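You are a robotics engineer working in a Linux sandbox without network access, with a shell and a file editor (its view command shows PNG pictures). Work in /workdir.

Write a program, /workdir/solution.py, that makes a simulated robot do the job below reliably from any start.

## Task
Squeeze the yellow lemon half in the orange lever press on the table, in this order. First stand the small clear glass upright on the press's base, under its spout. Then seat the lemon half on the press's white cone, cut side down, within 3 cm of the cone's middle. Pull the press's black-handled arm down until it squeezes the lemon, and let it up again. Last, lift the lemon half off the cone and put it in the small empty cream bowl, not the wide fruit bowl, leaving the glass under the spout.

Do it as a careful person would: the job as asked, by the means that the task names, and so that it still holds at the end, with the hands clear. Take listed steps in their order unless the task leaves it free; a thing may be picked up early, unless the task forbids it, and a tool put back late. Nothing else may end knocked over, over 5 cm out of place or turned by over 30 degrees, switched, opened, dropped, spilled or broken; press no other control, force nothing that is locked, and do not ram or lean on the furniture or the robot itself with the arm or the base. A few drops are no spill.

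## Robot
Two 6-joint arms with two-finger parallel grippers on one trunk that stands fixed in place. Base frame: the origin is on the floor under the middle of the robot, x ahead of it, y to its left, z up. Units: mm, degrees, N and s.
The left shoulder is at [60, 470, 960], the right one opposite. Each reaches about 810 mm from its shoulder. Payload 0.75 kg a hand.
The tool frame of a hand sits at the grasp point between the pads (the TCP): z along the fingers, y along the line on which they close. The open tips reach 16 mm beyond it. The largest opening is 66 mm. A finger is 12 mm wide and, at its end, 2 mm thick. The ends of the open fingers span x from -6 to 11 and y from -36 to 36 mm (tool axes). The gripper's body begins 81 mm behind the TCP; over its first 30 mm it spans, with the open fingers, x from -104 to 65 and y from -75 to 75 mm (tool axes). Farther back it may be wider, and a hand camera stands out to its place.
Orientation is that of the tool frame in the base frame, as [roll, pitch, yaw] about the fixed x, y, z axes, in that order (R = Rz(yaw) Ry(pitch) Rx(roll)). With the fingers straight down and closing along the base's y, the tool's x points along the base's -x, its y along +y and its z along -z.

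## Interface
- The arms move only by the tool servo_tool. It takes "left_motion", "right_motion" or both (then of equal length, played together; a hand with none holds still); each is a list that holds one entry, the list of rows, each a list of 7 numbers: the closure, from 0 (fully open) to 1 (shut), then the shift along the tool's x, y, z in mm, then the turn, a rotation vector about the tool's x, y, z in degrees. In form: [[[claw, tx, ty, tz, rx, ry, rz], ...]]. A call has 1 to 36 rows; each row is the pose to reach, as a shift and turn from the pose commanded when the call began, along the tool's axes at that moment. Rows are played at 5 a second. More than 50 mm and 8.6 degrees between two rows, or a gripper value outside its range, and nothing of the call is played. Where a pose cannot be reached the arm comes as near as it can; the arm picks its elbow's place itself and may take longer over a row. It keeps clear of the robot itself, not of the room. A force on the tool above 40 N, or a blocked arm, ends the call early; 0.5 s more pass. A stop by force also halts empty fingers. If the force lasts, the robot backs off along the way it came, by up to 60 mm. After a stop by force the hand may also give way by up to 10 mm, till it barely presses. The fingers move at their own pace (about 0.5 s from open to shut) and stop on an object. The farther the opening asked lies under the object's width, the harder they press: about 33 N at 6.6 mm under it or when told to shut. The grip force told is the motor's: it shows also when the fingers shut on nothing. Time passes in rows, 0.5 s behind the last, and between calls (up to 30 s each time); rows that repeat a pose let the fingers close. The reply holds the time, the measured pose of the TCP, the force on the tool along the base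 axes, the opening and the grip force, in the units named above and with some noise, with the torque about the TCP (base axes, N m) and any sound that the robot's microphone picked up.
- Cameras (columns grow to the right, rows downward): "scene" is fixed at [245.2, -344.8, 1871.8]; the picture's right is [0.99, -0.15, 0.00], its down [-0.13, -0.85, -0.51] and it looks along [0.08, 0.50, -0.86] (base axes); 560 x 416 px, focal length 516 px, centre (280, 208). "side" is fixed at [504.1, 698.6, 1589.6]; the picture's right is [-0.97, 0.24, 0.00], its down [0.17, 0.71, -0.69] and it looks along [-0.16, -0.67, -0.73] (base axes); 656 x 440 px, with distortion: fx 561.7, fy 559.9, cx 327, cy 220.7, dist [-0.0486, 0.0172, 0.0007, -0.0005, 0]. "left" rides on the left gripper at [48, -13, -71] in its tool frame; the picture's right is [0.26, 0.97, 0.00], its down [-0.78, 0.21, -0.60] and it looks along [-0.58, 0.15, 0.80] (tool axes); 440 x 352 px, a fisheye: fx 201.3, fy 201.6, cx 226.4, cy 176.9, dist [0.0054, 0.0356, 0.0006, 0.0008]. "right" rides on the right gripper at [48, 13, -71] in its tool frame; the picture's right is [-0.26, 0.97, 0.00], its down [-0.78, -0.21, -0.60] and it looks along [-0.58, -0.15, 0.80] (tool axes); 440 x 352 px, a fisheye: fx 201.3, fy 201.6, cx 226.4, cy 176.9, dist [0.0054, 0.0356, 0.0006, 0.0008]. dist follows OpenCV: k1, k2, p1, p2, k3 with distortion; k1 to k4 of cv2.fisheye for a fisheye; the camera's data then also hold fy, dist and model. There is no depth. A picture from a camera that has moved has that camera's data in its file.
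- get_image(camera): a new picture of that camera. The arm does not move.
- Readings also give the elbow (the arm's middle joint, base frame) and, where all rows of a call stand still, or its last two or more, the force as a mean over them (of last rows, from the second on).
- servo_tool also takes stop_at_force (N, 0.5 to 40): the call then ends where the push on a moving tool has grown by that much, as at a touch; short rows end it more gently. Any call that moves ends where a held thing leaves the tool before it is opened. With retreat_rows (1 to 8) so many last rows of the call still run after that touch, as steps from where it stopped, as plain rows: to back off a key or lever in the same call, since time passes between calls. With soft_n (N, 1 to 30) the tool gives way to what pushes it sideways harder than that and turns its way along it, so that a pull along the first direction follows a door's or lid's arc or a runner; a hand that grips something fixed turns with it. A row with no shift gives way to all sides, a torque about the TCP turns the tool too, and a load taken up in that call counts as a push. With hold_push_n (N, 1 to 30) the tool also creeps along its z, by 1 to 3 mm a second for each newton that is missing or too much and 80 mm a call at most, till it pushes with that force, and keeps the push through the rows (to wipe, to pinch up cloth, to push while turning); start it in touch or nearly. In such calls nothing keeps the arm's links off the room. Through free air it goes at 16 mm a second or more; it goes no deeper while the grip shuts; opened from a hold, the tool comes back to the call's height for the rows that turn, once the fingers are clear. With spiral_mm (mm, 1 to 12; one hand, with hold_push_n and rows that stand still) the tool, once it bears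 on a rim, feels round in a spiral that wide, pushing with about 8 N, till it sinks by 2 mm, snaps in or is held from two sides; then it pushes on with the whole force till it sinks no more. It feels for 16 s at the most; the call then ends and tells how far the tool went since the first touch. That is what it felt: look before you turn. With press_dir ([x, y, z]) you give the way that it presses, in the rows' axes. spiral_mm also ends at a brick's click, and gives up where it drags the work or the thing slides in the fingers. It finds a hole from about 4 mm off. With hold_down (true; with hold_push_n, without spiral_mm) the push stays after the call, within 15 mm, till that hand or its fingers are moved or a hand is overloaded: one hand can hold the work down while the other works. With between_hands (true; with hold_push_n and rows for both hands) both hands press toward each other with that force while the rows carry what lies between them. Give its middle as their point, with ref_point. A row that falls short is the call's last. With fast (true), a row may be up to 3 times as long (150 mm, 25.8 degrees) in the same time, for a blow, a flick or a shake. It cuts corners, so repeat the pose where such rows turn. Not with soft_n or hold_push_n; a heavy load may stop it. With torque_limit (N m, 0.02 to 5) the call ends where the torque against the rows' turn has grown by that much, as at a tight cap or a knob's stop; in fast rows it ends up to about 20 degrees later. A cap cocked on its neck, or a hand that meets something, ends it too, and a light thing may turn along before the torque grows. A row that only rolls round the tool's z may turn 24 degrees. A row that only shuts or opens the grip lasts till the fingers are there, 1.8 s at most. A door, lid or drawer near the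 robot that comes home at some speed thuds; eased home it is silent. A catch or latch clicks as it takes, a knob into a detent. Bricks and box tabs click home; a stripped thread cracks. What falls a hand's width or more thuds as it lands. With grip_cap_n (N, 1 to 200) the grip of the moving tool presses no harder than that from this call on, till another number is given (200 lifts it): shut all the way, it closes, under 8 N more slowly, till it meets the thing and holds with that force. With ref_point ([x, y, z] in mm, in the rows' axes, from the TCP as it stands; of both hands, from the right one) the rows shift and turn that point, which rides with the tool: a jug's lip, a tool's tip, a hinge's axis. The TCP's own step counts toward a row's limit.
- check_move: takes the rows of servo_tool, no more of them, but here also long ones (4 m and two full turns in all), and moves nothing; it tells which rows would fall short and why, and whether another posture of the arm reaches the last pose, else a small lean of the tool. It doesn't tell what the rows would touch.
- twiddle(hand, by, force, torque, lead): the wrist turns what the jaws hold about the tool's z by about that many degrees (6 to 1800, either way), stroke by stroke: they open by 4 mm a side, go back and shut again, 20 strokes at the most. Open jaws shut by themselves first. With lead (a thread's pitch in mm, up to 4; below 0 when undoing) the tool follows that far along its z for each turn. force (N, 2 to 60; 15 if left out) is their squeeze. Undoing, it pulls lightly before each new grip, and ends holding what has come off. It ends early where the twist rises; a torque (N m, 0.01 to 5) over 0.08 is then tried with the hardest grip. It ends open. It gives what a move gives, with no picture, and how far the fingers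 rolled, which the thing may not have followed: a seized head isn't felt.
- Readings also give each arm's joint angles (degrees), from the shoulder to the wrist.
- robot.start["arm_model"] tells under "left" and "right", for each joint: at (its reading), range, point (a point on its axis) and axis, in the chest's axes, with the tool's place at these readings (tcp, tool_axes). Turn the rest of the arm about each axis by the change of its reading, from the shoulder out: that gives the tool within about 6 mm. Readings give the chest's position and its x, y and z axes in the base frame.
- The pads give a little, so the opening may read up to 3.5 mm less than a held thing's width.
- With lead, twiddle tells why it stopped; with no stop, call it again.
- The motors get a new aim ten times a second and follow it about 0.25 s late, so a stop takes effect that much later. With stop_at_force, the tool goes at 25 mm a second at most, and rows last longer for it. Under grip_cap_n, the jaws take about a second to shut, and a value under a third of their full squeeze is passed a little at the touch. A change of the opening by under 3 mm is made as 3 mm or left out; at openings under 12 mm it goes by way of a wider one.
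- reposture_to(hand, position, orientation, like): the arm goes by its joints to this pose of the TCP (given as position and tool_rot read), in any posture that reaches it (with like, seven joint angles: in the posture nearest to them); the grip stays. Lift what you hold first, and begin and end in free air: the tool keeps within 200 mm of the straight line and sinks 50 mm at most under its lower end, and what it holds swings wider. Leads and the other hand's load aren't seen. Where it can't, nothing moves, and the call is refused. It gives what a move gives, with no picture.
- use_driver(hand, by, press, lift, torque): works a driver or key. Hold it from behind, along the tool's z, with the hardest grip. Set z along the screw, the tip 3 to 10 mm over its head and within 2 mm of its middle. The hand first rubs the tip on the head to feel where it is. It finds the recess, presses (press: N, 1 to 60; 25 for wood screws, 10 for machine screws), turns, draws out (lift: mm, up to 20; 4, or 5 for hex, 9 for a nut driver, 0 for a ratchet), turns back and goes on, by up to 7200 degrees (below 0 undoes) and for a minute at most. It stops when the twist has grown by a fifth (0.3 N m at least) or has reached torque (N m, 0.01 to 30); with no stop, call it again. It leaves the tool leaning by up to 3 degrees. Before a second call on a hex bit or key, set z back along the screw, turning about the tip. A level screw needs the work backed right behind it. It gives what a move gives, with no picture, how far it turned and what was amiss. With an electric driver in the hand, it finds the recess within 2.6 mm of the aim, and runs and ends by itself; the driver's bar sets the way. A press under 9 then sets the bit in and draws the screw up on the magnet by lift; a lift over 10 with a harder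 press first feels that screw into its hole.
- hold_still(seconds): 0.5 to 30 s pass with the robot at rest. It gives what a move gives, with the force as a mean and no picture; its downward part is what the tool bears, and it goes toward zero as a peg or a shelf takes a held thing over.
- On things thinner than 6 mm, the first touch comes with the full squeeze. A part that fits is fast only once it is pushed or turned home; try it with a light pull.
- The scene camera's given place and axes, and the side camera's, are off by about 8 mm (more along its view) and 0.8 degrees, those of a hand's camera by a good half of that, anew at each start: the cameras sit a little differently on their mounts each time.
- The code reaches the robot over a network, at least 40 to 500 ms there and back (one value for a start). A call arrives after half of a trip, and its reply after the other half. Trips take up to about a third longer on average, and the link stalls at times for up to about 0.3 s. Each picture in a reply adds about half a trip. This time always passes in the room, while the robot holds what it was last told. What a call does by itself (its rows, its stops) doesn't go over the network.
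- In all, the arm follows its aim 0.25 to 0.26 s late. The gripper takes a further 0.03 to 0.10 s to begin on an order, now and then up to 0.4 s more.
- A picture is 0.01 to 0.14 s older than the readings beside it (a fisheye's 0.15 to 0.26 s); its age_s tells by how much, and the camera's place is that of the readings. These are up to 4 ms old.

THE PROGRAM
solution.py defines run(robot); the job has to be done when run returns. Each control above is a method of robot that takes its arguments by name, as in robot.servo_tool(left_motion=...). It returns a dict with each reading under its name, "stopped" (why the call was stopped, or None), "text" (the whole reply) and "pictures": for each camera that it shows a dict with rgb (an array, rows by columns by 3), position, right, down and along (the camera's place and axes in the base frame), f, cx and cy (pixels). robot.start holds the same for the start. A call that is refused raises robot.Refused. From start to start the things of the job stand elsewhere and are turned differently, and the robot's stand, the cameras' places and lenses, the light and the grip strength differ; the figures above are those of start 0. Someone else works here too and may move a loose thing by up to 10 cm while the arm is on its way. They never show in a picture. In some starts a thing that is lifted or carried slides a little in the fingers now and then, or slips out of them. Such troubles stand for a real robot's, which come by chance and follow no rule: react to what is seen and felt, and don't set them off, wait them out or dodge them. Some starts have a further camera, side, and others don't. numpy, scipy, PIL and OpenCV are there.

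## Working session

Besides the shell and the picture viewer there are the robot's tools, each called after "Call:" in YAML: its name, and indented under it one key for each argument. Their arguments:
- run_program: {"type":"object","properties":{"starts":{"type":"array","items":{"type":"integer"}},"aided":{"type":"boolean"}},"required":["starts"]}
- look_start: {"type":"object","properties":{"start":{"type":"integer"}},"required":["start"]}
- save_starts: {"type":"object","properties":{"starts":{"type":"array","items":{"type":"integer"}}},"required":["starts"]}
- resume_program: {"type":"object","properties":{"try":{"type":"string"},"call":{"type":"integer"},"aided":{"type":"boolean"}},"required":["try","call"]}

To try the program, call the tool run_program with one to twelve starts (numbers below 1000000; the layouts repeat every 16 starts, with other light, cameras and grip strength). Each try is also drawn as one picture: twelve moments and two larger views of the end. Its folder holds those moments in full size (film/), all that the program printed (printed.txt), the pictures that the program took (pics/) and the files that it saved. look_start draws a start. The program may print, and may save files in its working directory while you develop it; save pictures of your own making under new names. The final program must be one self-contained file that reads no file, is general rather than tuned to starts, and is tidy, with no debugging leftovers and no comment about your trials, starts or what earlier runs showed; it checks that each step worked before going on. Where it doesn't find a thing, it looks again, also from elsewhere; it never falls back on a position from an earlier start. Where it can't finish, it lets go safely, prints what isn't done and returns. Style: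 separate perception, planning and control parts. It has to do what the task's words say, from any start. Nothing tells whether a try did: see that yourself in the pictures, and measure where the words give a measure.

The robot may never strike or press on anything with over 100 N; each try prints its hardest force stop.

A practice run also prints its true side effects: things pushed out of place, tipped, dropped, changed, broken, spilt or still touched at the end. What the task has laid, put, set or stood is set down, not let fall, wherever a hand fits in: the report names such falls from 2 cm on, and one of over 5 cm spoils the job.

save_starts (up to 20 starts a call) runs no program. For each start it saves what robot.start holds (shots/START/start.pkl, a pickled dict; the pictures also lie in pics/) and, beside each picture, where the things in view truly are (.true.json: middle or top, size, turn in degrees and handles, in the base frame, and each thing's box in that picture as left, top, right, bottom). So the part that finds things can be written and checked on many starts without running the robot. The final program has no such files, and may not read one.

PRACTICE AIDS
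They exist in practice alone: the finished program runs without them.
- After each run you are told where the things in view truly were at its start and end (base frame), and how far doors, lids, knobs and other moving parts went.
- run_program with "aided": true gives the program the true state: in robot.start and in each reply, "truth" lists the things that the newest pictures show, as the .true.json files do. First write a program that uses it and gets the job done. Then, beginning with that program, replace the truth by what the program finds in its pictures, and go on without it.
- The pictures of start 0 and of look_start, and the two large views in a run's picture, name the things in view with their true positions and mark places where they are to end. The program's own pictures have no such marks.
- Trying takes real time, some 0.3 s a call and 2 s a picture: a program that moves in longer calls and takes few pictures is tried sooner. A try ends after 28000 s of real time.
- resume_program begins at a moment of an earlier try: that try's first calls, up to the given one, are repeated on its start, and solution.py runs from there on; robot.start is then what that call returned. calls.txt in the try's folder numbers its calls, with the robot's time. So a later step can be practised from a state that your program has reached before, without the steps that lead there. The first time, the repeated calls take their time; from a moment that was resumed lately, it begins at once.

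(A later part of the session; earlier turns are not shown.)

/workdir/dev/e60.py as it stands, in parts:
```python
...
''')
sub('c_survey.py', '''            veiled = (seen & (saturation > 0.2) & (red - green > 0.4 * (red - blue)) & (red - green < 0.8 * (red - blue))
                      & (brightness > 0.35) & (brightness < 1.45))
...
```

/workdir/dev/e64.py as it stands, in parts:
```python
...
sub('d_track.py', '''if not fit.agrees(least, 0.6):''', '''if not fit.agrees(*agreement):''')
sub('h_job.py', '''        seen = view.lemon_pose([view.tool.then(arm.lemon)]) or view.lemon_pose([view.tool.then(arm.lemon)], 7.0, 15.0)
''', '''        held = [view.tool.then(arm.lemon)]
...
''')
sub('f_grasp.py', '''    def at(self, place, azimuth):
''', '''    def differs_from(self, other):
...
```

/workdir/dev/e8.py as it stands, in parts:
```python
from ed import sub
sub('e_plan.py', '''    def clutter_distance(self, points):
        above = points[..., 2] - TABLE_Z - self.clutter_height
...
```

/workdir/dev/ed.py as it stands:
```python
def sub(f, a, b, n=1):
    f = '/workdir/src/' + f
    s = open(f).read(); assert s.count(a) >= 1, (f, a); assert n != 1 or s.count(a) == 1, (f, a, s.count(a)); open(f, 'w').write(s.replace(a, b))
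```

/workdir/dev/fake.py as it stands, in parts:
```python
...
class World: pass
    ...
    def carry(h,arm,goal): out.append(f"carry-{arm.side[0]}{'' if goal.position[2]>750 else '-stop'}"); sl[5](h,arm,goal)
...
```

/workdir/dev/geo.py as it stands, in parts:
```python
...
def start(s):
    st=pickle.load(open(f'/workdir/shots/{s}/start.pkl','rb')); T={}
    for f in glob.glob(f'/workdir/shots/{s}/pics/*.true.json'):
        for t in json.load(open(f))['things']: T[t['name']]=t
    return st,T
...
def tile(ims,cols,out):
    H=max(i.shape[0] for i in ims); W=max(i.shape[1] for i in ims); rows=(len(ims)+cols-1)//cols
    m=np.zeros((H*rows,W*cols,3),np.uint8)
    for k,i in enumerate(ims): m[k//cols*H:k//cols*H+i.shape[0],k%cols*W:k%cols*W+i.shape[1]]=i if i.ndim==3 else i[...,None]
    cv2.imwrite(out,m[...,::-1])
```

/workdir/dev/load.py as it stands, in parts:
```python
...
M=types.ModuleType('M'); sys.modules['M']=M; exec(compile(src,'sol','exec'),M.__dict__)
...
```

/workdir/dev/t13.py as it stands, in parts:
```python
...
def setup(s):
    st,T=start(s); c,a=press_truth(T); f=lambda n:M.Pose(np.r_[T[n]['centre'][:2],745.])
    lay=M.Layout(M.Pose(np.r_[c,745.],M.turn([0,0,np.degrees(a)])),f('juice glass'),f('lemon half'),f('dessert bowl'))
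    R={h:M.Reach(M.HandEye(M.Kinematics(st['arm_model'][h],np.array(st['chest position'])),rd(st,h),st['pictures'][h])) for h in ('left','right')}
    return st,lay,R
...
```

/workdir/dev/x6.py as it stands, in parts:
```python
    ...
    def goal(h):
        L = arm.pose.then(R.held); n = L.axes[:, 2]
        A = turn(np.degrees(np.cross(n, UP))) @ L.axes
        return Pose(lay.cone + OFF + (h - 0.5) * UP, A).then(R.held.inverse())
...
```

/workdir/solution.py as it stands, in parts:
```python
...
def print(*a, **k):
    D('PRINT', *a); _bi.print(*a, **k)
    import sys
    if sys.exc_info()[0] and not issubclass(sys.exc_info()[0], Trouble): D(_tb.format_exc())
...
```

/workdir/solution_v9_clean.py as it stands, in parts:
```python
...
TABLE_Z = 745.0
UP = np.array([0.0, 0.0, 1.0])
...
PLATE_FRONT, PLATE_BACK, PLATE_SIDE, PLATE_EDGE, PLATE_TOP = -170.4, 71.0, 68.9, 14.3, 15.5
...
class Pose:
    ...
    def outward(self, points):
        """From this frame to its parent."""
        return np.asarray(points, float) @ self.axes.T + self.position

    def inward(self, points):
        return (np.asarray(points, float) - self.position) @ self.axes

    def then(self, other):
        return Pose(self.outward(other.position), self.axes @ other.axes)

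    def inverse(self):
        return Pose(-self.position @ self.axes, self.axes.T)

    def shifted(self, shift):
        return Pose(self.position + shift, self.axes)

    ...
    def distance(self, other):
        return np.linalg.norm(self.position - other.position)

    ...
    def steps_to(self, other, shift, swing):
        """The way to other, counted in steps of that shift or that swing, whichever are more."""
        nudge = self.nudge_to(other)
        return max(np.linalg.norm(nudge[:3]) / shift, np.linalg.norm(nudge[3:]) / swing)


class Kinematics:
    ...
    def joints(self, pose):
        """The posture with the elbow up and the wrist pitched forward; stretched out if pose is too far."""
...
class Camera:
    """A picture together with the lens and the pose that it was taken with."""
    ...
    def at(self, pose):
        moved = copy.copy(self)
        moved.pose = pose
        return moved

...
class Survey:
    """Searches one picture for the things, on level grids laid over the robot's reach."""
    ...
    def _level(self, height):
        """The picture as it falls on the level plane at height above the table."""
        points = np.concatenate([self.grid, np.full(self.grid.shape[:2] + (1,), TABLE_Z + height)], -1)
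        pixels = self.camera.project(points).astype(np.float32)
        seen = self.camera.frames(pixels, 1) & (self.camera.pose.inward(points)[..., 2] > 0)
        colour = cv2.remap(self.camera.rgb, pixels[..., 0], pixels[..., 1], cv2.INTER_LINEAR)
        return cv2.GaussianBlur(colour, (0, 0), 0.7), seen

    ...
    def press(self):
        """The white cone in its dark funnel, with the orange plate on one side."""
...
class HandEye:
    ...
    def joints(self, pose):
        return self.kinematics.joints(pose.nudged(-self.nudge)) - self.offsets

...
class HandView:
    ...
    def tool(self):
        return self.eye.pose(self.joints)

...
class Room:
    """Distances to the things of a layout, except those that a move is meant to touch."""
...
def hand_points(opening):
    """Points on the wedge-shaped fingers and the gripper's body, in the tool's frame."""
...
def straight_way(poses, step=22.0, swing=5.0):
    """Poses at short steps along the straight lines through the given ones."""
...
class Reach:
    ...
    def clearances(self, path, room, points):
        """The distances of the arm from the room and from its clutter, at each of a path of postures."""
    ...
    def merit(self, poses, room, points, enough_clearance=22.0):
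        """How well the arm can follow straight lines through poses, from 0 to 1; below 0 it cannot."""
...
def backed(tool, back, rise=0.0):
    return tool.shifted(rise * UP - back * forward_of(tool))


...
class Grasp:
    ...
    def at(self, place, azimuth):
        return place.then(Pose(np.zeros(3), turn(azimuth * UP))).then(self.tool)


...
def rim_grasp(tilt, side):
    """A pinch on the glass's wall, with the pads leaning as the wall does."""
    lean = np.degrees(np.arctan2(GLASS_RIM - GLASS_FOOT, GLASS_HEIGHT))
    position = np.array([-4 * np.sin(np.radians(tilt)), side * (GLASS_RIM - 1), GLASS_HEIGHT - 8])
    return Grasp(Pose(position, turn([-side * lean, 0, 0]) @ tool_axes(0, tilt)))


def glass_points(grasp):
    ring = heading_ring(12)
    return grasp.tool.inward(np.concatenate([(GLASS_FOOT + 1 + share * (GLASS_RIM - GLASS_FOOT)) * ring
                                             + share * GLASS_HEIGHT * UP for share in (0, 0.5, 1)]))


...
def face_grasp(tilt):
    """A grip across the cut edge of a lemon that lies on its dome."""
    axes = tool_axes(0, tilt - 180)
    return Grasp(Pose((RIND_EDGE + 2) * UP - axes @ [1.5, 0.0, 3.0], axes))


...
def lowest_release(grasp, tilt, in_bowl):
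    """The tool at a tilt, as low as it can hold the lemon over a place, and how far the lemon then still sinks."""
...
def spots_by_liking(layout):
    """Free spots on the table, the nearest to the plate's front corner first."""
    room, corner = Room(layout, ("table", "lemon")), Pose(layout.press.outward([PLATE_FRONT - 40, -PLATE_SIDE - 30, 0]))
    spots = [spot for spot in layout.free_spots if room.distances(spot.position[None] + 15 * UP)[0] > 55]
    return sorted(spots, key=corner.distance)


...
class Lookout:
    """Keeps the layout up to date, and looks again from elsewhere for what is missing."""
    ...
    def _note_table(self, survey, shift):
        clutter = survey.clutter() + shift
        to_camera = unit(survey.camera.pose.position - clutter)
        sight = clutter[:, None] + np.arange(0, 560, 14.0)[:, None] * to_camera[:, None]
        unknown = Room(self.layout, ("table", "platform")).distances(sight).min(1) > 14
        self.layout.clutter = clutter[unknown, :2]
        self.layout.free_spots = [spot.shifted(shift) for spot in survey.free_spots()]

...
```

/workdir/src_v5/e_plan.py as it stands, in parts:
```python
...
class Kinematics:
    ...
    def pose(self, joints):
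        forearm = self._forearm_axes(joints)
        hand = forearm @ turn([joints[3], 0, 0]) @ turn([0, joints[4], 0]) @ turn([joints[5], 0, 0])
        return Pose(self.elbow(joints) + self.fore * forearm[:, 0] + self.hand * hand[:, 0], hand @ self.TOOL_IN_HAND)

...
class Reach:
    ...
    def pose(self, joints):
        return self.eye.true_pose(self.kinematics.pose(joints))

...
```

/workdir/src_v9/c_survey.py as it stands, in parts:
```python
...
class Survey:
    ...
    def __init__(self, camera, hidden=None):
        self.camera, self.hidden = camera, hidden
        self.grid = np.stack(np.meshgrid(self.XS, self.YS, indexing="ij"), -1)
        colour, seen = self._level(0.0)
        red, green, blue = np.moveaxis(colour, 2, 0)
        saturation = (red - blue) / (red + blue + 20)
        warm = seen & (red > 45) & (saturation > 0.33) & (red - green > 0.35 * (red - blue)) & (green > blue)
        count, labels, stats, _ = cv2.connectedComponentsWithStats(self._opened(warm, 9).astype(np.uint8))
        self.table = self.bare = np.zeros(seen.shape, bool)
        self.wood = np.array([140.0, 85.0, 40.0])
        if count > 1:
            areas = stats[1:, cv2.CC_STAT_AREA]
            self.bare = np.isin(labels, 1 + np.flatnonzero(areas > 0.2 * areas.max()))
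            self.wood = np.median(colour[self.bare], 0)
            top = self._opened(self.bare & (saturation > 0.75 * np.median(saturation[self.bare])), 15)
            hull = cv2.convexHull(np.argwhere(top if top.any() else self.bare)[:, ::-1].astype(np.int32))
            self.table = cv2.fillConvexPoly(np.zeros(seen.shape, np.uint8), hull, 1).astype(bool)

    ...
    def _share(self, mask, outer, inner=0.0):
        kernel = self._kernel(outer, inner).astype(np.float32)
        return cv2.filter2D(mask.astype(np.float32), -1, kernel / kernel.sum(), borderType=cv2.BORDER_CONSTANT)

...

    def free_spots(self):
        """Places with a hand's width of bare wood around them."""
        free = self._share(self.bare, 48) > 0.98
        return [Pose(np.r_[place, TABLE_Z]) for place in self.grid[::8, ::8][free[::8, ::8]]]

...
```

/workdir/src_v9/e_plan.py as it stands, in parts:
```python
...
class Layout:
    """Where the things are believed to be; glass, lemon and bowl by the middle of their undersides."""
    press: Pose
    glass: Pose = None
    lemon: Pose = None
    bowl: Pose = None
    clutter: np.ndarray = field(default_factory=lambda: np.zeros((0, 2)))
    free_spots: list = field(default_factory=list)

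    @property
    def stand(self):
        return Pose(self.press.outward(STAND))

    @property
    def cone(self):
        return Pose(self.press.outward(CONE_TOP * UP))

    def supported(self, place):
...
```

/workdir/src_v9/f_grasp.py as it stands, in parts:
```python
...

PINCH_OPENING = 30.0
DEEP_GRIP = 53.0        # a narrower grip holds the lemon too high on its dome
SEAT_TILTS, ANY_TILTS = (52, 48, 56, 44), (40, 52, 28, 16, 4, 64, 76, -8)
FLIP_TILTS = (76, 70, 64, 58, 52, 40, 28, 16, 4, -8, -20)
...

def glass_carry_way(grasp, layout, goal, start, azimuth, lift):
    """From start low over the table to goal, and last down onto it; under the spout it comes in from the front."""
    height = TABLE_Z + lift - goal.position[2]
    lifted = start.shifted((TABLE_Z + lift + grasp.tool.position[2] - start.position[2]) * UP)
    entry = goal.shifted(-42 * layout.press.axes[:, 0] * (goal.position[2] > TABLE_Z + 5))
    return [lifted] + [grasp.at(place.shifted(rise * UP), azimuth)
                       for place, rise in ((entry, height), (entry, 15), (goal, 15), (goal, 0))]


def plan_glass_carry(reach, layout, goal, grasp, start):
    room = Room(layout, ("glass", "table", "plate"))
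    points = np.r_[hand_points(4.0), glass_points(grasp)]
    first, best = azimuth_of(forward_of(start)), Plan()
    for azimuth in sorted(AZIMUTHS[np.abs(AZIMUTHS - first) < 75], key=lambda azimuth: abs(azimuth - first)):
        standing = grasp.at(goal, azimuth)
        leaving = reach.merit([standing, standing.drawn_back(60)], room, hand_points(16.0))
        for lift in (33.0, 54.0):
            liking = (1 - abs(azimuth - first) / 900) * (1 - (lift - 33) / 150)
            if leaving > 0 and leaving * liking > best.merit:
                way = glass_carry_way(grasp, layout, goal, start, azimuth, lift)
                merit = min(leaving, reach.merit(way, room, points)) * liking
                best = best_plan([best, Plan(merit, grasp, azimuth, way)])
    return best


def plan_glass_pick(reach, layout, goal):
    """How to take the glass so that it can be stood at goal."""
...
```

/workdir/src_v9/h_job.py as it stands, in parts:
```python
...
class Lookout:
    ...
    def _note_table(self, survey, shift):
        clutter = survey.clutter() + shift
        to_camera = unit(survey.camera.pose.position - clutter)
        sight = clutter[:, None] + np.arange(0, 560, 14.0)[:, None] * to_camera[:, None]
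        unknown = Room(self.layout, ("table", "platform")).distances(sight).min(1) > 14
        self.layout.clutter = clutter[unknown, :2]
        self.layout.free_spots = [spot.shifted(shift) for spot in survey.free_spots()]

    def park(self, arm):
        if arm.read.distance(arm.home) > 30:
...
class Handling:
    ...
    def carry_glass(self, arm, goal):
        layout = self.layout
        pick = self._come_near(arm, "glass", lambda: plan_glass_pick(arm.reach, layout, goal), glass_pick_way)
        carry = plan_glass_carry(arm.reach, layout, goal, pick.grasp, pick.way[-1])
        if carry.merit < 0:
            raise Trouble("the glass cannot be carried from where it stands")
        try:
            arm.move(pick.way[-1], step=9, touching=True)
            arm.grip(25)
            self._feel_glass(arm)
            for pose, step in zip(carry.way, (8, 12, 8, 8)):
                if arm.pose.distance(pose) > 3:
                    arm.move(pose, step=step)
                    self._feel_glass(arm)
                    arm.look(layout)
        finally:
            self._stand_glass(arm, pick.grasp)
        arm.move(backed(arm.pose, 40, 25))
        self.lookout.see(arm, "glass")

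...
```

Call:
run_program:
  starts: [1,2,4]
  aided: true

```text
start 1: the program crashed; ended at 89 s after 40 calls; force stops 0; side effects: none; picture: runs/033_start1/film.png
truly, at the start (base frame, mm): juice glass middle [481.0, 16.0, 790.0], turned -41.0 degrees; juice spout stand top [423.0, 150.0, 760.0], turned -90.0 degrees; lemon half middle [307.0, -32.0, 763.0], turned -4.0 degrees; citrus press middle [501.0, 150.0, 858.0], turned -90.0 degrees; citrus press arm middle [578.0, 150.0, 1098.0], turned to -0.0 degrees (shut 0.0, open 78.0); dessert bowl middle [385.0, 321.0, 771.0], turned -103.0 degrees; carrot baby food jar lid middle [380.0, 560.0, 808.0], turned -90.0 degrees; carrot baby food jar middle [380.0, 560.0, 778.0], turned -90.0 degrees; toddler spoon middle [380.0, 450.0, 748.0], turned 102.0 degrees
truly, at the end (base frame, mm): juice glass middle [481.0, 16.0, 790.0], turned -41.0 degrees; juice spout stand top [423.0, 150.0, 760.0], turned -90.0 degrees; lemon half middle [525.0, 592.0, 763.0], turned -3.0 degrees; citrus press middle [501.0, 150.0, 858.0], turned -90.0 degrees; citrus press arm middle [578.0, 150.0, 1098.0], turned to -0.0 degrees (shut 0.0, open 78.0); dessert bowl middle [385.0, 321.0, 771.0], turned -103.0 degrees; carrot baby food jar lid middle [380.0, 560.0, 808.0], turned -90.0 degrees; carrot baby food jar middle [380.0, 560.0, 778.0], turned -90.0 degrees; toddler spoon middle [380.0, 450.0, 748.0], turned 102.0 degrees; apple middle [676.0, 400.0, 784.0], turned 90.0 degrees; fruit bowl middle [680.0, 400.0, 773.0], turned 90.0 degrees; apple middle [796.0, 619.0, 777.0], turned 90.0 degrees; reamer cone middle [540.0, 150.0, 914.0], slid to -0.0 (shut 0.0, open 4.0); citrus press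 cord middle [661.0, 159.0, 760.0]
truly, parts that move: citrus press arm turns from 0 (shut) to 78 (open) degrees: -0 at the start, -0 to -0 on the way, -0 at the end; reamer cone slides from 0 (shut) to 4 (open) mm: -0 at the start, -0 to -0 on the way, -0 at the end; high chair tray slides from 0 (shut) to 80 (open) mm: 0 at the start, 0 to 0 on the way, 0 at the end
spot [510. 598. 745.] 99.04544411531506
overturn merit 1.0
overturned [507.0, 561.0, 763.0] tilt 168 fresh True w 66.0 tool [506.5 591.8 851.5] F [-2.2  0.7 -9.1]
roll merit 0.9875 25.0 slant 0.0 tool tilt 30.0
the lemon lies otherwise than planned
roll merit 0.9672626816141024 -65.0 slant -0.00024529032134116527 tool tilt 17.205234501642593
--- tilt 30 G 5 press 5 sign 1: gripped [508.0, 561.0, 763.0] tilt 169 fresh True w 56.8 tool [501.6 579.1 779.3] F [-12.6  -0.9   3.8]
pressed [509.0, 561.0, 763.0] tilt 169 fresh True w 56.6 tool [503.5 579.1 778.2] F [2.9 0.6 9.3]
half [516.0, 576.0, 763.0] tilt 163 fresh True w 54.4 tool [510.7 596.4 775.3] F [-15.8  -2.3   4.6]
edge [525.0, 596.0, 763.0] tilt 161 fresh True w 54.4 tool [519.4 616.5 774.7] F [-15.6  -3.    3.4]
over [535.0, 616.0, 768.0] tilt 116 fresh True w 54.0 tool [530.  638.4 765. ] F [-14.   -3.3   6.4]
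END [525.0, 592.0, 763.0] tilt 168 fresh True w 65.6 tool [508.7 587.6 848. ] F [15.9  2.9 -6.4]
roll merit -0.9325 -135.0 slant 0.0 tool tilt 140.0
the left hand cannot get at the lemon
roll merit -0.9325 -135.0 slant 0.0 tool tilt 140.0
the left hand cannot get at the lemon
roll merit -0.9325 -135.0 slant 0.0 tool tilt 140.0
the left hand cannot get at the lemon
roll merit -0.9325 -135.0 slant 0.0 tool tilt 140.0
the left hand cannot get at the lemon
roll merit -0.9325 -135.0 slant 0.0 tool tilt 140.0
the left hand cannot get at the lemon
roll merit -0.9325 -135.0 slant 0.0 tool tilt 140.0
the left hand cannot get at the lemon
cpu 11 calls 40
Traceback (most recent call last):
  File "solution.py", line 2277, in run
    try: _run(Spy(robot))
         ~~~~^^^^^^^^^^^^
  File "solution.py", line 2170, in run
    ok = roll(job, arm, tilt, force, press, sign)
  File "solution.py", line 2139, in roll
    arm.move(plan.way[-1], step=7, touching=True)
             ^^^^
UnboundLocalError: cannot access local variable 'plan' where it is not associated with a value

start 2: the program crashed; ended at 141 s after 62 calls; force stops 0; side effects: lemon half on the floor; lemon half was dropped, not set down; picture: runs/033_start2/film.png
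truly, at the start (base frame, mm): juice glass middle [482.0, -9.0, 790.0], turned -99.0 degrees; juice spout stand top [486.0, 142.0, 760.0], turned -86.0 degrees; lemon half middle [293.0, 13.0, 763.0], turned 100.0 degrees; citrus press middle [564.0, 148.0, 858.0], turned -86.0 degrees; citrus press arm middle [641.0, 153.0, 1098.0], turned to -0.0 degrees (shut 0.0, open 78.0); dessert bowl middle [411.0, 324.0, 771.0], turned 29.0 degrees; carrot baby food jar lid middle [380.0, 560.0, 808.0], turned -90.0 degrees; carrot baby food jar middle [380.0, 560.0, 778.0], turned -90.0 degrees; toddler spoon middle [380.0, 450.0, 748.0], turned 102.0 degrees
truly, at the end (base frame, mm): juice glass middle [482.0, -9.0, 790.0], turned -99.0 degrees; juice spout stand top [486.0, 142.0, 760.0], turned -86.0 degrees; citrus press middle [564.0, 148.0, 858.0], turned -86.0 degrees; citrus press arm middle [641.0, 153.0, 1098.0], turned to -0.0 degrees (shut 0.0, open 78.0); dessert bowl middle [411.0, 324.0, 771.0], turned 29.0 degrees; carrot baby food jar lid middle [380.0, 560.0, 808.0], turned -90.0 degrees; carrot baby food jar middle [380.0, 560.0, 778.0], turned -90.0 degrees; toddler spoon middle [380.0, 450.0, 748.0], turned 102.0 degrees
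truly, parts that move: citrus press arm turns from 0 (shut) to 78 (open) degrees: -0 at the start, -0 to -0 on the way, -0 at the end; reamer cone slides from 0 (shut) to 4 (open) mm: -0 at the start, -0 to -0 on the way, -0 at the end; high chair tray slides from 0 (shut) to 80 (open) mm: 0 at the start, 0 to 0 on the way, 0 at the end
spot [534. 718. 745.] 142.11931495299385
overturn merit 1.0
overturned [516.0, 686.0, 763.0] tilt 176 fresh True w 66.0 tool [527.7 712.2 852.6] F [-0.3  0.1 -9.8]
roll merit 1.0 0.0 slant 0.0 tool tilt 30.0
the lemon lies otherwise than planned
roll merit 0.9616515257643443 -65.0 slant 0.006044934610496804 tool tilt 40.850975060221714
--- tilt 30 G 8 press 7 sign 1: gripped [514.0, 682.0, 763.0] tilt 169 fresh True w 56.2 tool [523.8 693.2 778.3] F [-7.9 -2.9  4.1]
pressed [517.0, 683.0, 763.0] tilt 168 fresh True w 54.5 tool [526.6 692.6 776.3] F [-12.7  -3.8   8.8]
half [523.0, 702.0, 763.0] tilt 160 fresh True w 53.3 tool [536.8 716.9 773.5] F [-13.5  -5.    8. ]
edge [535.0, 726.0, 762.0] tilt 155 fresh True w 53.3 tool [547.9 741.6 771.3] F [-15.1  -6.1   6.9]
over [544.0, 747.0, 750.0] tilt 155 fresh True w 53.3 tool [556.8 762.8 759.3] F [-14.6  -6.8   6.2]
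END [540.0, 733.0, 18.0] tilt 168 fresh True w 66.0 tool [533.4 711.7 842.6] F [17.1  5.3 -7.8]
roll merit -0.9325 -135.0 slant 0.0 tool tilt 164.99999999999997
the left hand cannot get at the lemon
roll merit -0.9325 -135.0 slant 0.0 tool tilt 164.99999999999997
the left hand cannot get at the lemon
roll merit -0.9325 -135.0 slant 0.0 tool tilt 164.99999999999997
the left hand cannot get at the lemon
roll merit -0.9325 -135.0 slant 0.0 tool tilt 164.99999999999997
the left hand cannot get at the lemon
roll merit -0.9325 -135.0 slant 0.0 tool tilt 164.99999999999997
the left hand cannot get at the lemon
roll merit -0.9325 -135.0 slant 0.0 tool tilt 164.99999999999997
the left hand cannot get at the lemon
cpu 23 calls 62
Traceback (most recent call last):
  File "solution.py", line 2277, in run
    try: _run(Spy(robot))
         ~~~~^^^^^^^^^^^^
  File "solution.py", line 2170, in run
    ok = roll(job, arm, tilt, force, press, sign)
  File "solution.py", line 2139, in roll
    arm.move(plan.way[-1], step=7, touching=True)
             ^^^^
UnboundLocalError: cannot access local variable 'plan' where it is not associated with a value

start 4: the program crashed; ended at 152 s after 87 calls; force stops 0; side effects: none; picture: runs/033_start4/film.png
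truly, at the start (base frame, mm): juice glass middle [420.0, -39.0, 790.0], turned 37.0 degrees; juice spout stand top [411.0, 109.0, 760.0], turned -93.0 degrees; lemon half middle [316.0, -77.0, 763.0], turned 99.0 degrees; citrus press middle [489.0, 106.0, 858.0], turned -93.0 degrees; citrus press arm middle [566.0, 102.0, 1098.0], turned to -0.0 degrees (shut 0.0, open 78.0); dessert bowl middle [333.0, 269.0, 771.0], turned -102.0 degrees; carrot baby food jar lid middle [330.0, 510.0, 808.0], turned -90.0 degrees; carrot baby food jar middle [330.0, 510.0, 778.0], turned -90.0 degrees; toddler spoon middle [330.0, 400.0, 748.0], turned 102.0 degrees; letter block middle [330.0, -290.0, 765.0], turned 90.0 degrees
truly, at the end (base frame, mm): juice glass middle [420.0, -39.0, 790.0], turned 37.0 degrees; juice spout stand top [411.0, 109.0, 760.0], turned -93.0 degrees; lemon half middle [562.0, 546.0, 763.0], turned -100.0 degrees; citrus press middle [489.0, 106.0, 858.0], turned -93.0 degrees; citrus press arm middle [566.0, 102.0, 1098.0], turned to -0.0 degrees (shut 0.0, open 78.0); dessert bowl middle [333.0, 269.0, 771.0], turned -102.0 degrees; apple middle [626.0, 350.0, 784.0], turned 90.0 degrees; fruit bowl middle [630.0, 350.0, 773.0], turned 90.0 degrees; apple middle [746.0, 569.0, 777.0], turned 90.0 degrees; carrot baby food jar lid middle [330.0, 510.0, 808.0], turned -90.0 degrees; carrot baby food jar middle [330.0, 510.0, 778.0], turned -90.0 degrees; toddler spoon middle [330.0, 400.0, 748.0], turned 102.0 degrees; citrus press plug middle [690.0, 130.0, 759.0], turned -91.0 degrees; reamer cone middle [528.0, 104.0, 914.0], slid to -0.0 (shut 0.0, open 4.0); citrus press cord middle [629.0, 105.0, 758.0]; letter block middle [330.0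, -290.0, 765.0], turned 90.0 degrees
truly, parts that move: citrus press arm turns from 0 (shut) to 78 (open) degrees: -0 at the start, -0 to -0 on the way, -0 at the end; reamer cone slides from 0 (shut) to 4 (open) mm: -0 at the start, -0 to -0 on the way, -0 at the end; high chair tray slides from 0 (shut) to 80 (open) mm: 0 at the start, 0 to 0 on the way, 0 at the end
resh True w 54.4 tool [550.3 641.5 779.5] F [ 5.8  3.1 -2.1]
pressed [538.0, 635.0, 763.0] tilt 168 fresh True w 54.4 tool [552.6 643.1 778.9] F [-12.4  -6.2   5.9]
half [542.0, 615.0, 763.0] tilt 165 fresh True w 54.2 tool [558.2 623.4 778.7] F [15.7 10.8  0.1]
edge [549.0, 596.0, 763.0] tilt 165 fresh True w 54.2 tool [565.1 603.8 778.7] F [19.1 10.6 -1.8]
over [556.0, 575.0, 767.0] tilt 117 fresh True w 53.2 tool [574.  580.2 770.3] F [-6.5 -2.4  7.8]
END [549.0, 592.0, 763.0] tilt 169 fresh True w 66.0 tool [550.8 633.5 850.5] F [-2.6 -3.2 -8.8]
roll merit 0.9592996764662468 75.0 slant -0.003325011463639761 tool tilt 17.9042283946238
--- tilt 30 G 4 press 3 sign 1: gripped [549.0, 591.0, 763.0] tilt 168 fresh True w 55.6 tool [568.  598.7 780.1] F [-2.1 -0.2  6.2]
pressed [549.0, 591.0, 763.0] tilt 168 fresh True w 55.6 tool [568.6 598.5 780.4] F [11.3  5.3 -5.9]
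half [555.0, 575.0, 763.0] tilt 162 fresh True w 55.6 tool [574.1 580.9 780.4] F [21.   8.5 -4.4]
edge [560.0, 554.0, 763.0] tilt 162 fresh True w 55.6 tool [579.8 559.9 780.4] F [21.6  6.3 -6.7]
over [566.0, 534.0, 767.0] tilt 120 fresh True w 54.2 tool [586.7 535.7 770.8] F [4.8 1.7 6.1]
END [562.0, 546.0, 763.0] tilt 154 fresh True w 66.0 tool [570.7 590.4 856.2] F [-2.2 -2.3 -9.6]
roll merit 0.5876853081979775 -100.0 slant 0.0296812205596535 tool tilt 25.02800408283258
the lemon lies otherwise than planned
roll merit -0.9325 -135.0 slant 0.0 tool tilt 180.0
the left hand cannot get at the lemon
roll merit -0.9325 -135.0 slant 0.0 tool tilt 180.0
the left hand cannot get at the lemon
roll merit -0.9325 -135.0 slant 0.0 tool tilt 180.0
the left hand cannot get at the lemon
roll merit -0.9325 -135.0 slant 0.0 tool tilt 180.0
the left hand cannot get at the lemon
roll merit -0.9325 -135.0 slant 0.0 tool tilt 180.0
the left hand cannot get at the lemon
cpu 20 calls 87
Traceback (most recent call last):
  File "solution.py", line 2277, in run
    try: _run(Spy(robot))
         ~~~~^^^^^^^^^^^^
  File "solution.py", line 2170, in run
    ok = roll(job, arm, tilt, force, press, sign)
  File "solution.py", line 2139, in roll
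    arm.move(plan.way[-1], step=7, touching=True)
             ^^^^
UnboundLocalError: cannot access local variable 'plan' where it is not associated with a value
```

```bash
cd /workdir; cp solution_v9_clean.py solution.py; cat dev/load.py; cat > dev/t70.py <<'EOF'
from t13 import *
import cv2
def full(s):
    st,lay,R=setup(s); sv=M.Survey(M.Camera(st['pictures']['scene']))
    lo=M.Lookout(None,[]); lo.layout=lay; p=sv.press(); lo._note_table(sv,lay.press.position-p.position); lay.glass=lay.stand
    return st,lay,R,sv
if __name__=='__main__':
  ims=[]
  for s in map(int,sys.argv[1:]):
    st,lay,R,sv=full(s); lay.lemon=None; t=time.time()
    im=np.clip(sv._level(0)[0]*1.3,0,255).astype(np.uint8); im=cv2.resize(im,None,fx=1.5,fy=1.5)
    px=lambda p:(int((p[1]+650)/2),int((p[0]-150)/2))
    for c in lay.clutter: cv2.circle(im,px(c),1,(0,0,255),-1)
    spots=M.spots_by_liking(lay); room=M.Room(lay,('lemon','table'),True); pts=M.hand_points(66); g=M.face_grasp(60); rel=M.lowest_release(g,-40,False)[0]; o=[]
    for i,sp in enumerate(spots):
        if i%2: continue
        best=-1
        for h in R:
            if np.linalg.norm((sp.position-R[h].kinematics.shoulder)[:2])>700: continue
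            for az in range(-180,180,15):
                d=rel.at(sp,az); m=R[h].merit([M.backed(d,0,65),d],room,pts)
                best=max(best,m)
        o.append(best); cv2.circle(im,px(sp.position),5,(0,255,0) if best>0.7 else (255,255,0) if best>0.4 else (255,0,0) if best>0 else (0,0,0),-1)
    o=np.array(o); print(s,len(spots),'good',(o>0.7).sum(),'first',np.flatnonzero(o>0.7)[:3]*2,round(time.time()-t),flush=True)
    ims.append(np.ascontiguousarray(im[::-1,::-1]))
  tile(ims,2,'/workdir/v/m.png')
EOF
cd dev; OMP_NUM_THREADS=1 python3 t70.py 4007 100 101 102 105 106
```

```text
import glob, sys, types
src=''.join(open(f).read() for f in sorted(glob.glob('/workdir/src/*.py')))
M=types.ModuleType('M'); sys.modules['M']=M; exec(compile(src,'sol','exec'),M.__dict__)
open('/workdir/dev/sol_all.txt','w').write(src)
4007 50 good 21 first [ 8 10 12] 2
100 119 good 37 first [0 2 4] 5
101 178 good 64 first [0 4 8] 6
102 162 good 55 first [0 2 4] 4
105 38 good 17 first [0 2 4] 2
106 121 good 59 first [0 2 4] 6
```

View /workdir/v/m.png

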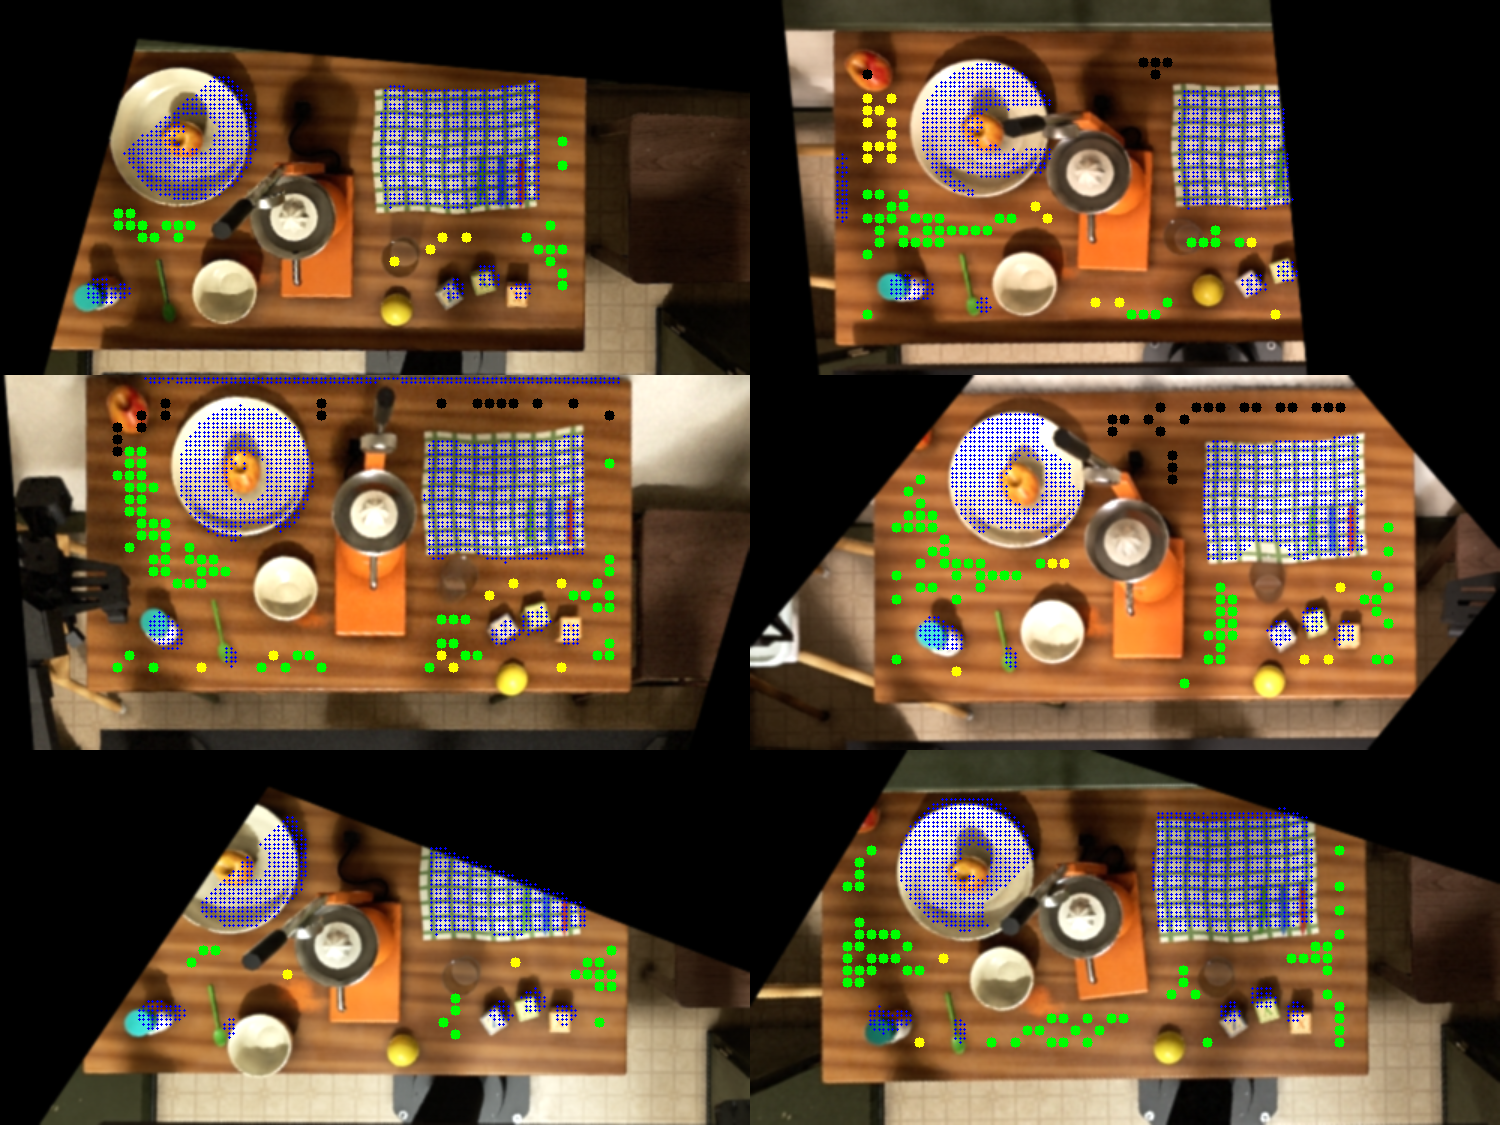

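```bash
cd /workdir/dev; cat ed.py; cat > /tmp/e1.py <<'EOF'
from ed import sub
# --- table outline
sub('c_survey.py', '''        self.table = self.bare = np.zeros(seen.shape, bool)
''', '''        self.table = self.bare = np.zeros(seen.shape, bool)
''')
sub('c_survey.py', '''    def free_spots(self):
        """Places with a hand's width of bare wood around them."""
        free = self._share(self.bare, 48) > 0.98
''', '''    def free_spots(self, inset=48.0):
        """Places with a hand's width of bare wood around them, and at least inset from the table's edge."""
        free = (self._share(self.bare, 48) > 0.98) & (self._share(self.table | self.bare, inset) > 0.98)
''')
sub('e_plan.py', '''    free_spots: list = field(default_factory=list)
''', '''    free_spots: list = field(default_factory=list)
    inner_spots: list = field(default_factory=list)     # free, and so far from the edge that nothing rolls off
''')
sub('h_job.py', '''        self.layout.free_spots = [spot.shifted(shift) for spot in survey.free_spots()]
''', '''        self.layout.free_spots = [spot.shifted(shift) for spot in survey.free_spots()]
        self.layout.inner_spots = [spot.shifted(shift) for spot in survey.free_spots(inset=105.0)]
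''')
# --- glass
sub('f_grasp.py', '''def glass_carry_way(grasp, layout, goal, start, azimuth, lift):
    """From start low over the table to goal, and last down onto it; under the spout it comes in from the front."""
    height = TABLE_Z + lift - goal.position[2]
    lifted = start.shifted((TABLE_Z + lift + grasp.tool.position[2] - start.position[2]) * UP)
    entry = goal.shifted(-42 * layout.press.axes[:, 0] * (goal.position[2] > TABLE_Z + 5))
    return [lifted] + [grasp.at(place.shifted(rise * UP), azimuth)
                       for place, rise in ((entry, height), (entry, 15), (goal, 15), (goal, 0))]
''', '''def plate_gate(layout, entry):
    """The place beside the plate, nearest to the glass, from which a square way over its edge leads to entry."""
    x, y, z = layout.press.inward(entry.position)
    gates = [x, -PLATE_SIDE - GATE_GAP, z], [x, PLATE_SIDE + GATE_GAP, z], [PLATE_FRONT - GATE_GAP, y, z]
    return min((Pose(layout.press.outward(gate)) for gate in gates), key=layout.glass.distance)


def glass_carry_way(grasp, layout, goal, start, azimuth, lift, lead):
    """From start low over the table to goal, and last down onto it; under the spout it comes in by lead from the front.

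    It keeps off the plate's edge but for the shortest crossing, since that is where a glass that slips would tip.
    """
    onto_plate = goal.position[2] > TABLE_Z + 5
    entry = goal.shifted(-lead * onto_plate * layout.press.axes[:, 0])
    gate = plate_gate(layout, entry) if onto_plate and layout.glass.position[2] < TABLE_Z + 5 else entry
    lifted = start.shifted((TABLE_Z + lift + grasp.tool.position[2] - start.position[2]) * UP)
    stops = (gate, TABLE_Z + lift - goal.position[2]), (gate, 15), (entry, 15), (goal, 15), (goal, 0)
    return [lifted] + [grasp.at(place.shifted(rise * UP), azimuth) for place, rise in stops]
''')
sub('f_grasp.py', '''        for lift in (33.0, 54.0):
            liking = (1 - abs(azimuth - first) / 900) * (1 - (lift - 33) / 150)
            if leaving > 0 and leaving * liking > best.merit:
                way = glass_carry_way(grasp, layout, goal, start, azimuth, lift)
''', '''        for lift, lead in itertools.product((33.0, 54.0), (0.0, 22.0, 42.0)):
            liking = (1 - abs(azimuth - first) / 900) * (1 - (lift - 33) / 150) * (1 - (lead / 100) ** 2)
            if leaving > 0 and leaving * liking > best.merit:
                way = glass_carry_way(grasp, layout, goal, start, azimuth, lift, lead)
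''')
sub('f_grasp.py', '''PINCH_OPENING = 30.0
''', '''PINCH_OPENING = 30.0
GATE_GAP = 35.0         # from this far beside the plate, the glass's foot is clear of it
''')
sub('h_job.py', '''            for pose, step in zip(carry.way, (8, 12, 8, 8)):
                if arm.pose.distance(pose) > 3:
''', '''            for pose, step in zip(carry.way, (8, 12, 8, 10, 8)):
                if arm.pose.steps_to(pose, 3.0, 3.0) > 1:
''')
EOF
cat > t71.py <<'EOF'
from t70 import *
for s in map(int,sys.argv[1:]):
    st,lay,R=setup(s); sv=M.Survey(M.Camera(st['pictures']['scene']))
    lo=M.Lookout(None,[]); lo.layout=lay; p=sv.press(); lo._note_table(sv,lay.press.position-p.position); t=time.time(); o=f'{s} glass@{lay.press.inward(lay.glass.position)[:2]}'
    for h in R:
        p=M.plan_glass_pick(R[h],lay,lay.stand)
        if p.merit>0:
            c=M.plan_glass_carry(R[h],lay,lay.stand,p.grasp,p.way[-1]); G=[lay.press.inward(w.then(p.grasp.tool.inverse()).position) for w in c.way]
            o+=f' {h[0]} {p.merit:.2f} t{p.grasp.tilt:.0f} s{np.sign(p.grasp.tool.position[1]):.0f} az{p.azimuth:.0f}>{c.azimuth:.0f} gate {G[1]}'
        if p.merit>.4: break
    print(o,f'[{time.time()-t:.1f}s]',flush=True)
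EOF
export OMP_NUM_THREADS=1; echo OLD; python3 t71.py $(seq 0 15); PYTHONPATH=. python3 /tmp/e1.py; echo NEW; python3 t71.py $(seq 0 15)
```

```text
def sub(f, a, b, n=1):
    f = '/workdir/src/' + f
    s = open(f).read(); assert s.count(a) >= 1, (f, a); assert n != 1 or s.count(a) == 1, (f, a, s.count(a)); open(f, 'w').write(s.replace(a, b))
OLD
0 glass@[ -72. -198.] l 0.55 t46 s1 az-10>-10 gate [-159.    0.   33.] [10.1s]
1 glass@[ -59. -134.] l 0.55 t46 s1 az20>20 gate [-159.    0.   33.] [9.2s]
2 glass@[-133. -150.] l 0.55 t46 s1 az0>0 gate [-159.    0.   33.] [10.5s]
3 glass@[-123. -127.] l 0.55 t46 s1 az30>30 gate [-159.   -0.   33.] [11.6s]
4 glass@[-101. -147.] l 0.55 t46 s1 az0>0 gate [-159.    0.   33.] [9.7s]
5 glass@[ -77. -163.] l 0.55 t46 s1 az0>0 gate [-159.    0.   33.] [7.8s]
6 glass@[ -28. -239.] r 0.55 t46 s-1 az-10>-10 gate [-159.   -0.   33.] [7.1s]
7 glass@[ -82. -171.] l 0.55 t46 s1 az30>30 gate [-159.    0.   33.] [10.4s]
8 glass@[ -99. -173.] l 0.55 t46 s-1 az-20>-20 gate [-159.    0.   33.] [13.0s]
9 glass@[ -67. -201.] l 0.54 t46 s1 az-20>0 gate [-159.    0.   33.] [5.5s]
10 glass@[-147. -211.] l 0.55 t46 s1 az-10>0 gate [-159.    0.   33.] [9.1s]
11 glass@[ -53. -221.] l 0.13 t46 s1 az-30>40 gate [-159.    0.   54.] r 0.25 t38 s1 az10>70 gate [-159.    0.   54.] [9.4s]
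12 glass@[ -73. -183.] l 0.49 t46 s-1 az-50>20 gate [-159.    0.   33.] [8.1s]
13 glass@[ -77. -150.] l 0.55 t46 s1 az20>20 gate [-159.    0.   33.] [12.2s]
14 glass@[-150. -194.] l 0.55 t46 s1 az10>10 gate [-159.    0.   33.] [9.5s]
15 glass@[ -53. -215.] l 0.55 t46 s1 az0>0 gate [-159.    0.   33.] [8.6s]
NEW
0 glass@[ -72. -198.] l 0.55 t46 s1 az0>0 gate [-117. -104.   33.] [20.0s]
1 glass@[ -59. -134.] l 0.55 t46 s1 az20>20 gate [-117. -104.   33.] [28.9s]
2 glass@[-133. -150.] l 0.55 t46 s1 az10>10 gate [-117. -104.   33.] [32.0s]
3 glass@[-123. -127.] l 0.55 t46 s1 az30>30 gate [-117. -104.   33.] [26.6s]
4 glass@[-101. -147.] l 0.55 t46 s1 az0>0 gate [-117. -104.   33.] [29.0s]
5 glass@[ -77. -163.] l 0.55 t46 s1 az0>0 gate [-117. -104.   33.] [14.6s]
6 glass@[ -28. -239.] r 0.55 t46 s-1 az-10>-10 gate [-117. -104.   33.] [14.7s]
7 glass@[ -82. -171.] l 0.55 t46 s1 az30>30 gate [-117. -104.   33.] [29.6s]
8 glass@[ -99. -173.] l 0.55 t46 s-1 az-20>-20 gate [-117. -104.   33.] [33.8s]
9 glass@[ -67. -201.] l 0.54 t46 s1 az-20>0 gate [-117. -104.   33.] [10.1s]
10 glass@[-147. -211.] l 0.54 t46 s1 az-10>10 gate [-117. -104.   33.] [19.6s]
11 glass@[ -53. -221.] [15.6s]
12 glass@[ -73. -183.] [32.4s]
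13 glass@[ -77. -150.] l 0.55 t46 s1 az20>20 gate [-117. -104.   33.] [27.9s]
14 glass@[-150. -194.] l 0.55 t46 s1 az10>10 gate [-117. -104.   33.] [20.8s]
15 glass@[ -53. -215.] l 0.55 t46 s1 az0>0 gate [-117. -104.   33.] [18.2s]
```

```bash
cd /workdir/dev; cat > /tmp/t.py <<'EOF'
from t70 import *
np.set_printoptions(precision=1)
for s in (1,4,12):
    st,lay,R=setup(s); r=R['left']
    for side,az in ((1,10),(-1,-10)):
        g=M.rim_grasp(46,side); start=g.at(lay.glass,az)
        for lead in (0,42):
            way=M.glass_carry_way(g,lay,lay.stand,start,az,33,lead); path=[r.joints(p) for p in M.straight_way(way,30,12)]
            for nm,pts in (('hand',M.hand_points(4.)),('glass',M.glass_points(g))):
                print(s,side,lead,nm,r.clearances(path,M.Room(lay,('glass','table','plate')),pts)[0])
EOF
PYTHONPATH=. python3 /tmp/t.py
```

```text
Traceback (most recent call last):
  File "/tmp/t.py", line 1, in <module>
    from t70 import *
  File "/workdir/dev/t70.py", line 1, in <module>
    from t13 import *
  File "/workdir/dev/t13.py", line 1, in <module>
    from geo import start, tile, Rot, press_truth
  File "/workdir/dev/geo.py", line 1, in <module>
    import numpy as np, cv2, pickle, json, glob
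ModuleNotFoundError: No module named 'cv2'
```

```bash
cd /workdir/dev; echo $PYTHONPATH; cp /tmp/t.py t72.py; python3 t72.py
```

```text
1 1 0 hand [41.1 45.1 42.7 43.7 43.6 24.8 15.7 11.4  8.2  8.2 16.4]
1 1 0 glass [49.7 50.6 53.1 58.2 59.4 42.6 21.9 16.4 21.  21.  22.9]
1 1 42 hand [41.1 49.1 51.6 59.7 71.5 72.  56.8 47.4 43.  45.5 26.5  8.2 16.4]
1 1 42 glass [49.7 55.2 62.7 63.  49.1 49.1 52.  33.2 20.1 16.9 17.1 21.  22.9]
1 -1 0 hand [62.9 69.7 72.2 75.9 75.  60.9 42.5 21.8  8.2  8.2 16.4]
1 -1 0 glass [50.6 50.1 52.6 58.5 59.8 42.6 21.9 16.4 21.  21.  22.9]
1 -1 42 hand [62.9 74.6 78.9 78.9 79.6 77.8 78.1 70.5 55.6 45.5 26.5  8.2 16.4]
1 -1 42 glass [50.6 54.4 62.5 64.  49.  49.  52.5 32.2 20.7 16.9 17.1 21.  22.9]
4 1 0 hand [74.2 60.5 46.2 46.5 27.6 17.4 12.1  8.2  8.2 16.4]
4 1 0 glass [52.6 56.  58.1 59.4 43.1 22.5 16.7 21.3 21.3 23.3]
4 1 42 hand [74.2 72.3 71.4 67.5 65.6 58.7 48.9 43.9 46.  26.7  8.2 16.4]
4 1 42 glass [52.6 42.5 37.5 38.9 38.9 52.4 32.8 20.5 17.4 17.5 21.3 23.3]
4 -1 0 hand [78.9 78.9 79.  76.7 63.1 43.5 22.7  8.2  8.2 16.4]
4 -1 0 glass [52.  56.4 58.8 60.1 42.2 21.5 16.2 20.8 20.8 22.6]
4 -1 42 hand [78.9 78.9 75.2 67.5 65.6 66.5 67.3 55.5 44.9 26.3  8.2 16.4]
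4 -1 42 glass [52.  42.9 37.4 39.  39.  52.1 32.2 20.2 16.5 16.9 20.8 22.6]
12 1 0 hand [76.2 72.3 64.1 54.6 43.7 43.6 24.8 15.7 11.4  8.2  8.2 16.4]
12 1 0 glass [54.2 34.6 17.8  4.9 -1.4 -1.4 11.5 21.9 16.4 21.  21.  22.9]
12 1 42 hand [76.2 75.4 66.8 64.3 65.9 63.6 56.8 47.4 43.  45.5 26.5  8.2 16.4]
12 1 42 glass [54.2 25.4 -2.6 -3.3 -3.3 -5.8 -5.8 16.  20.1 16.9 17.1 21.  22.9]
12 -1 0 hand [82.2 83.3 82.1 73.1 66.2 63.9 60.9 42.5 21.8  8.2  8.2 16.4]
12 -1 0 glass [40.6 35.7 17.7  5.3 -2.5 -2.5 11.9 21.9 16.4 21.  21.  22.9]
12 -1 42 hand [82.2 83.3 74.1 64.  62.8 60.3 60.3 60.9 55.6 45.5 26.5  8.2 16.4]
12 -1 42 glass [40.6 26.1 -1.9 -3.3 -3.3 -5.8 -5.8 15.1 20.7 16.9 17.1 21.  22.9]
```

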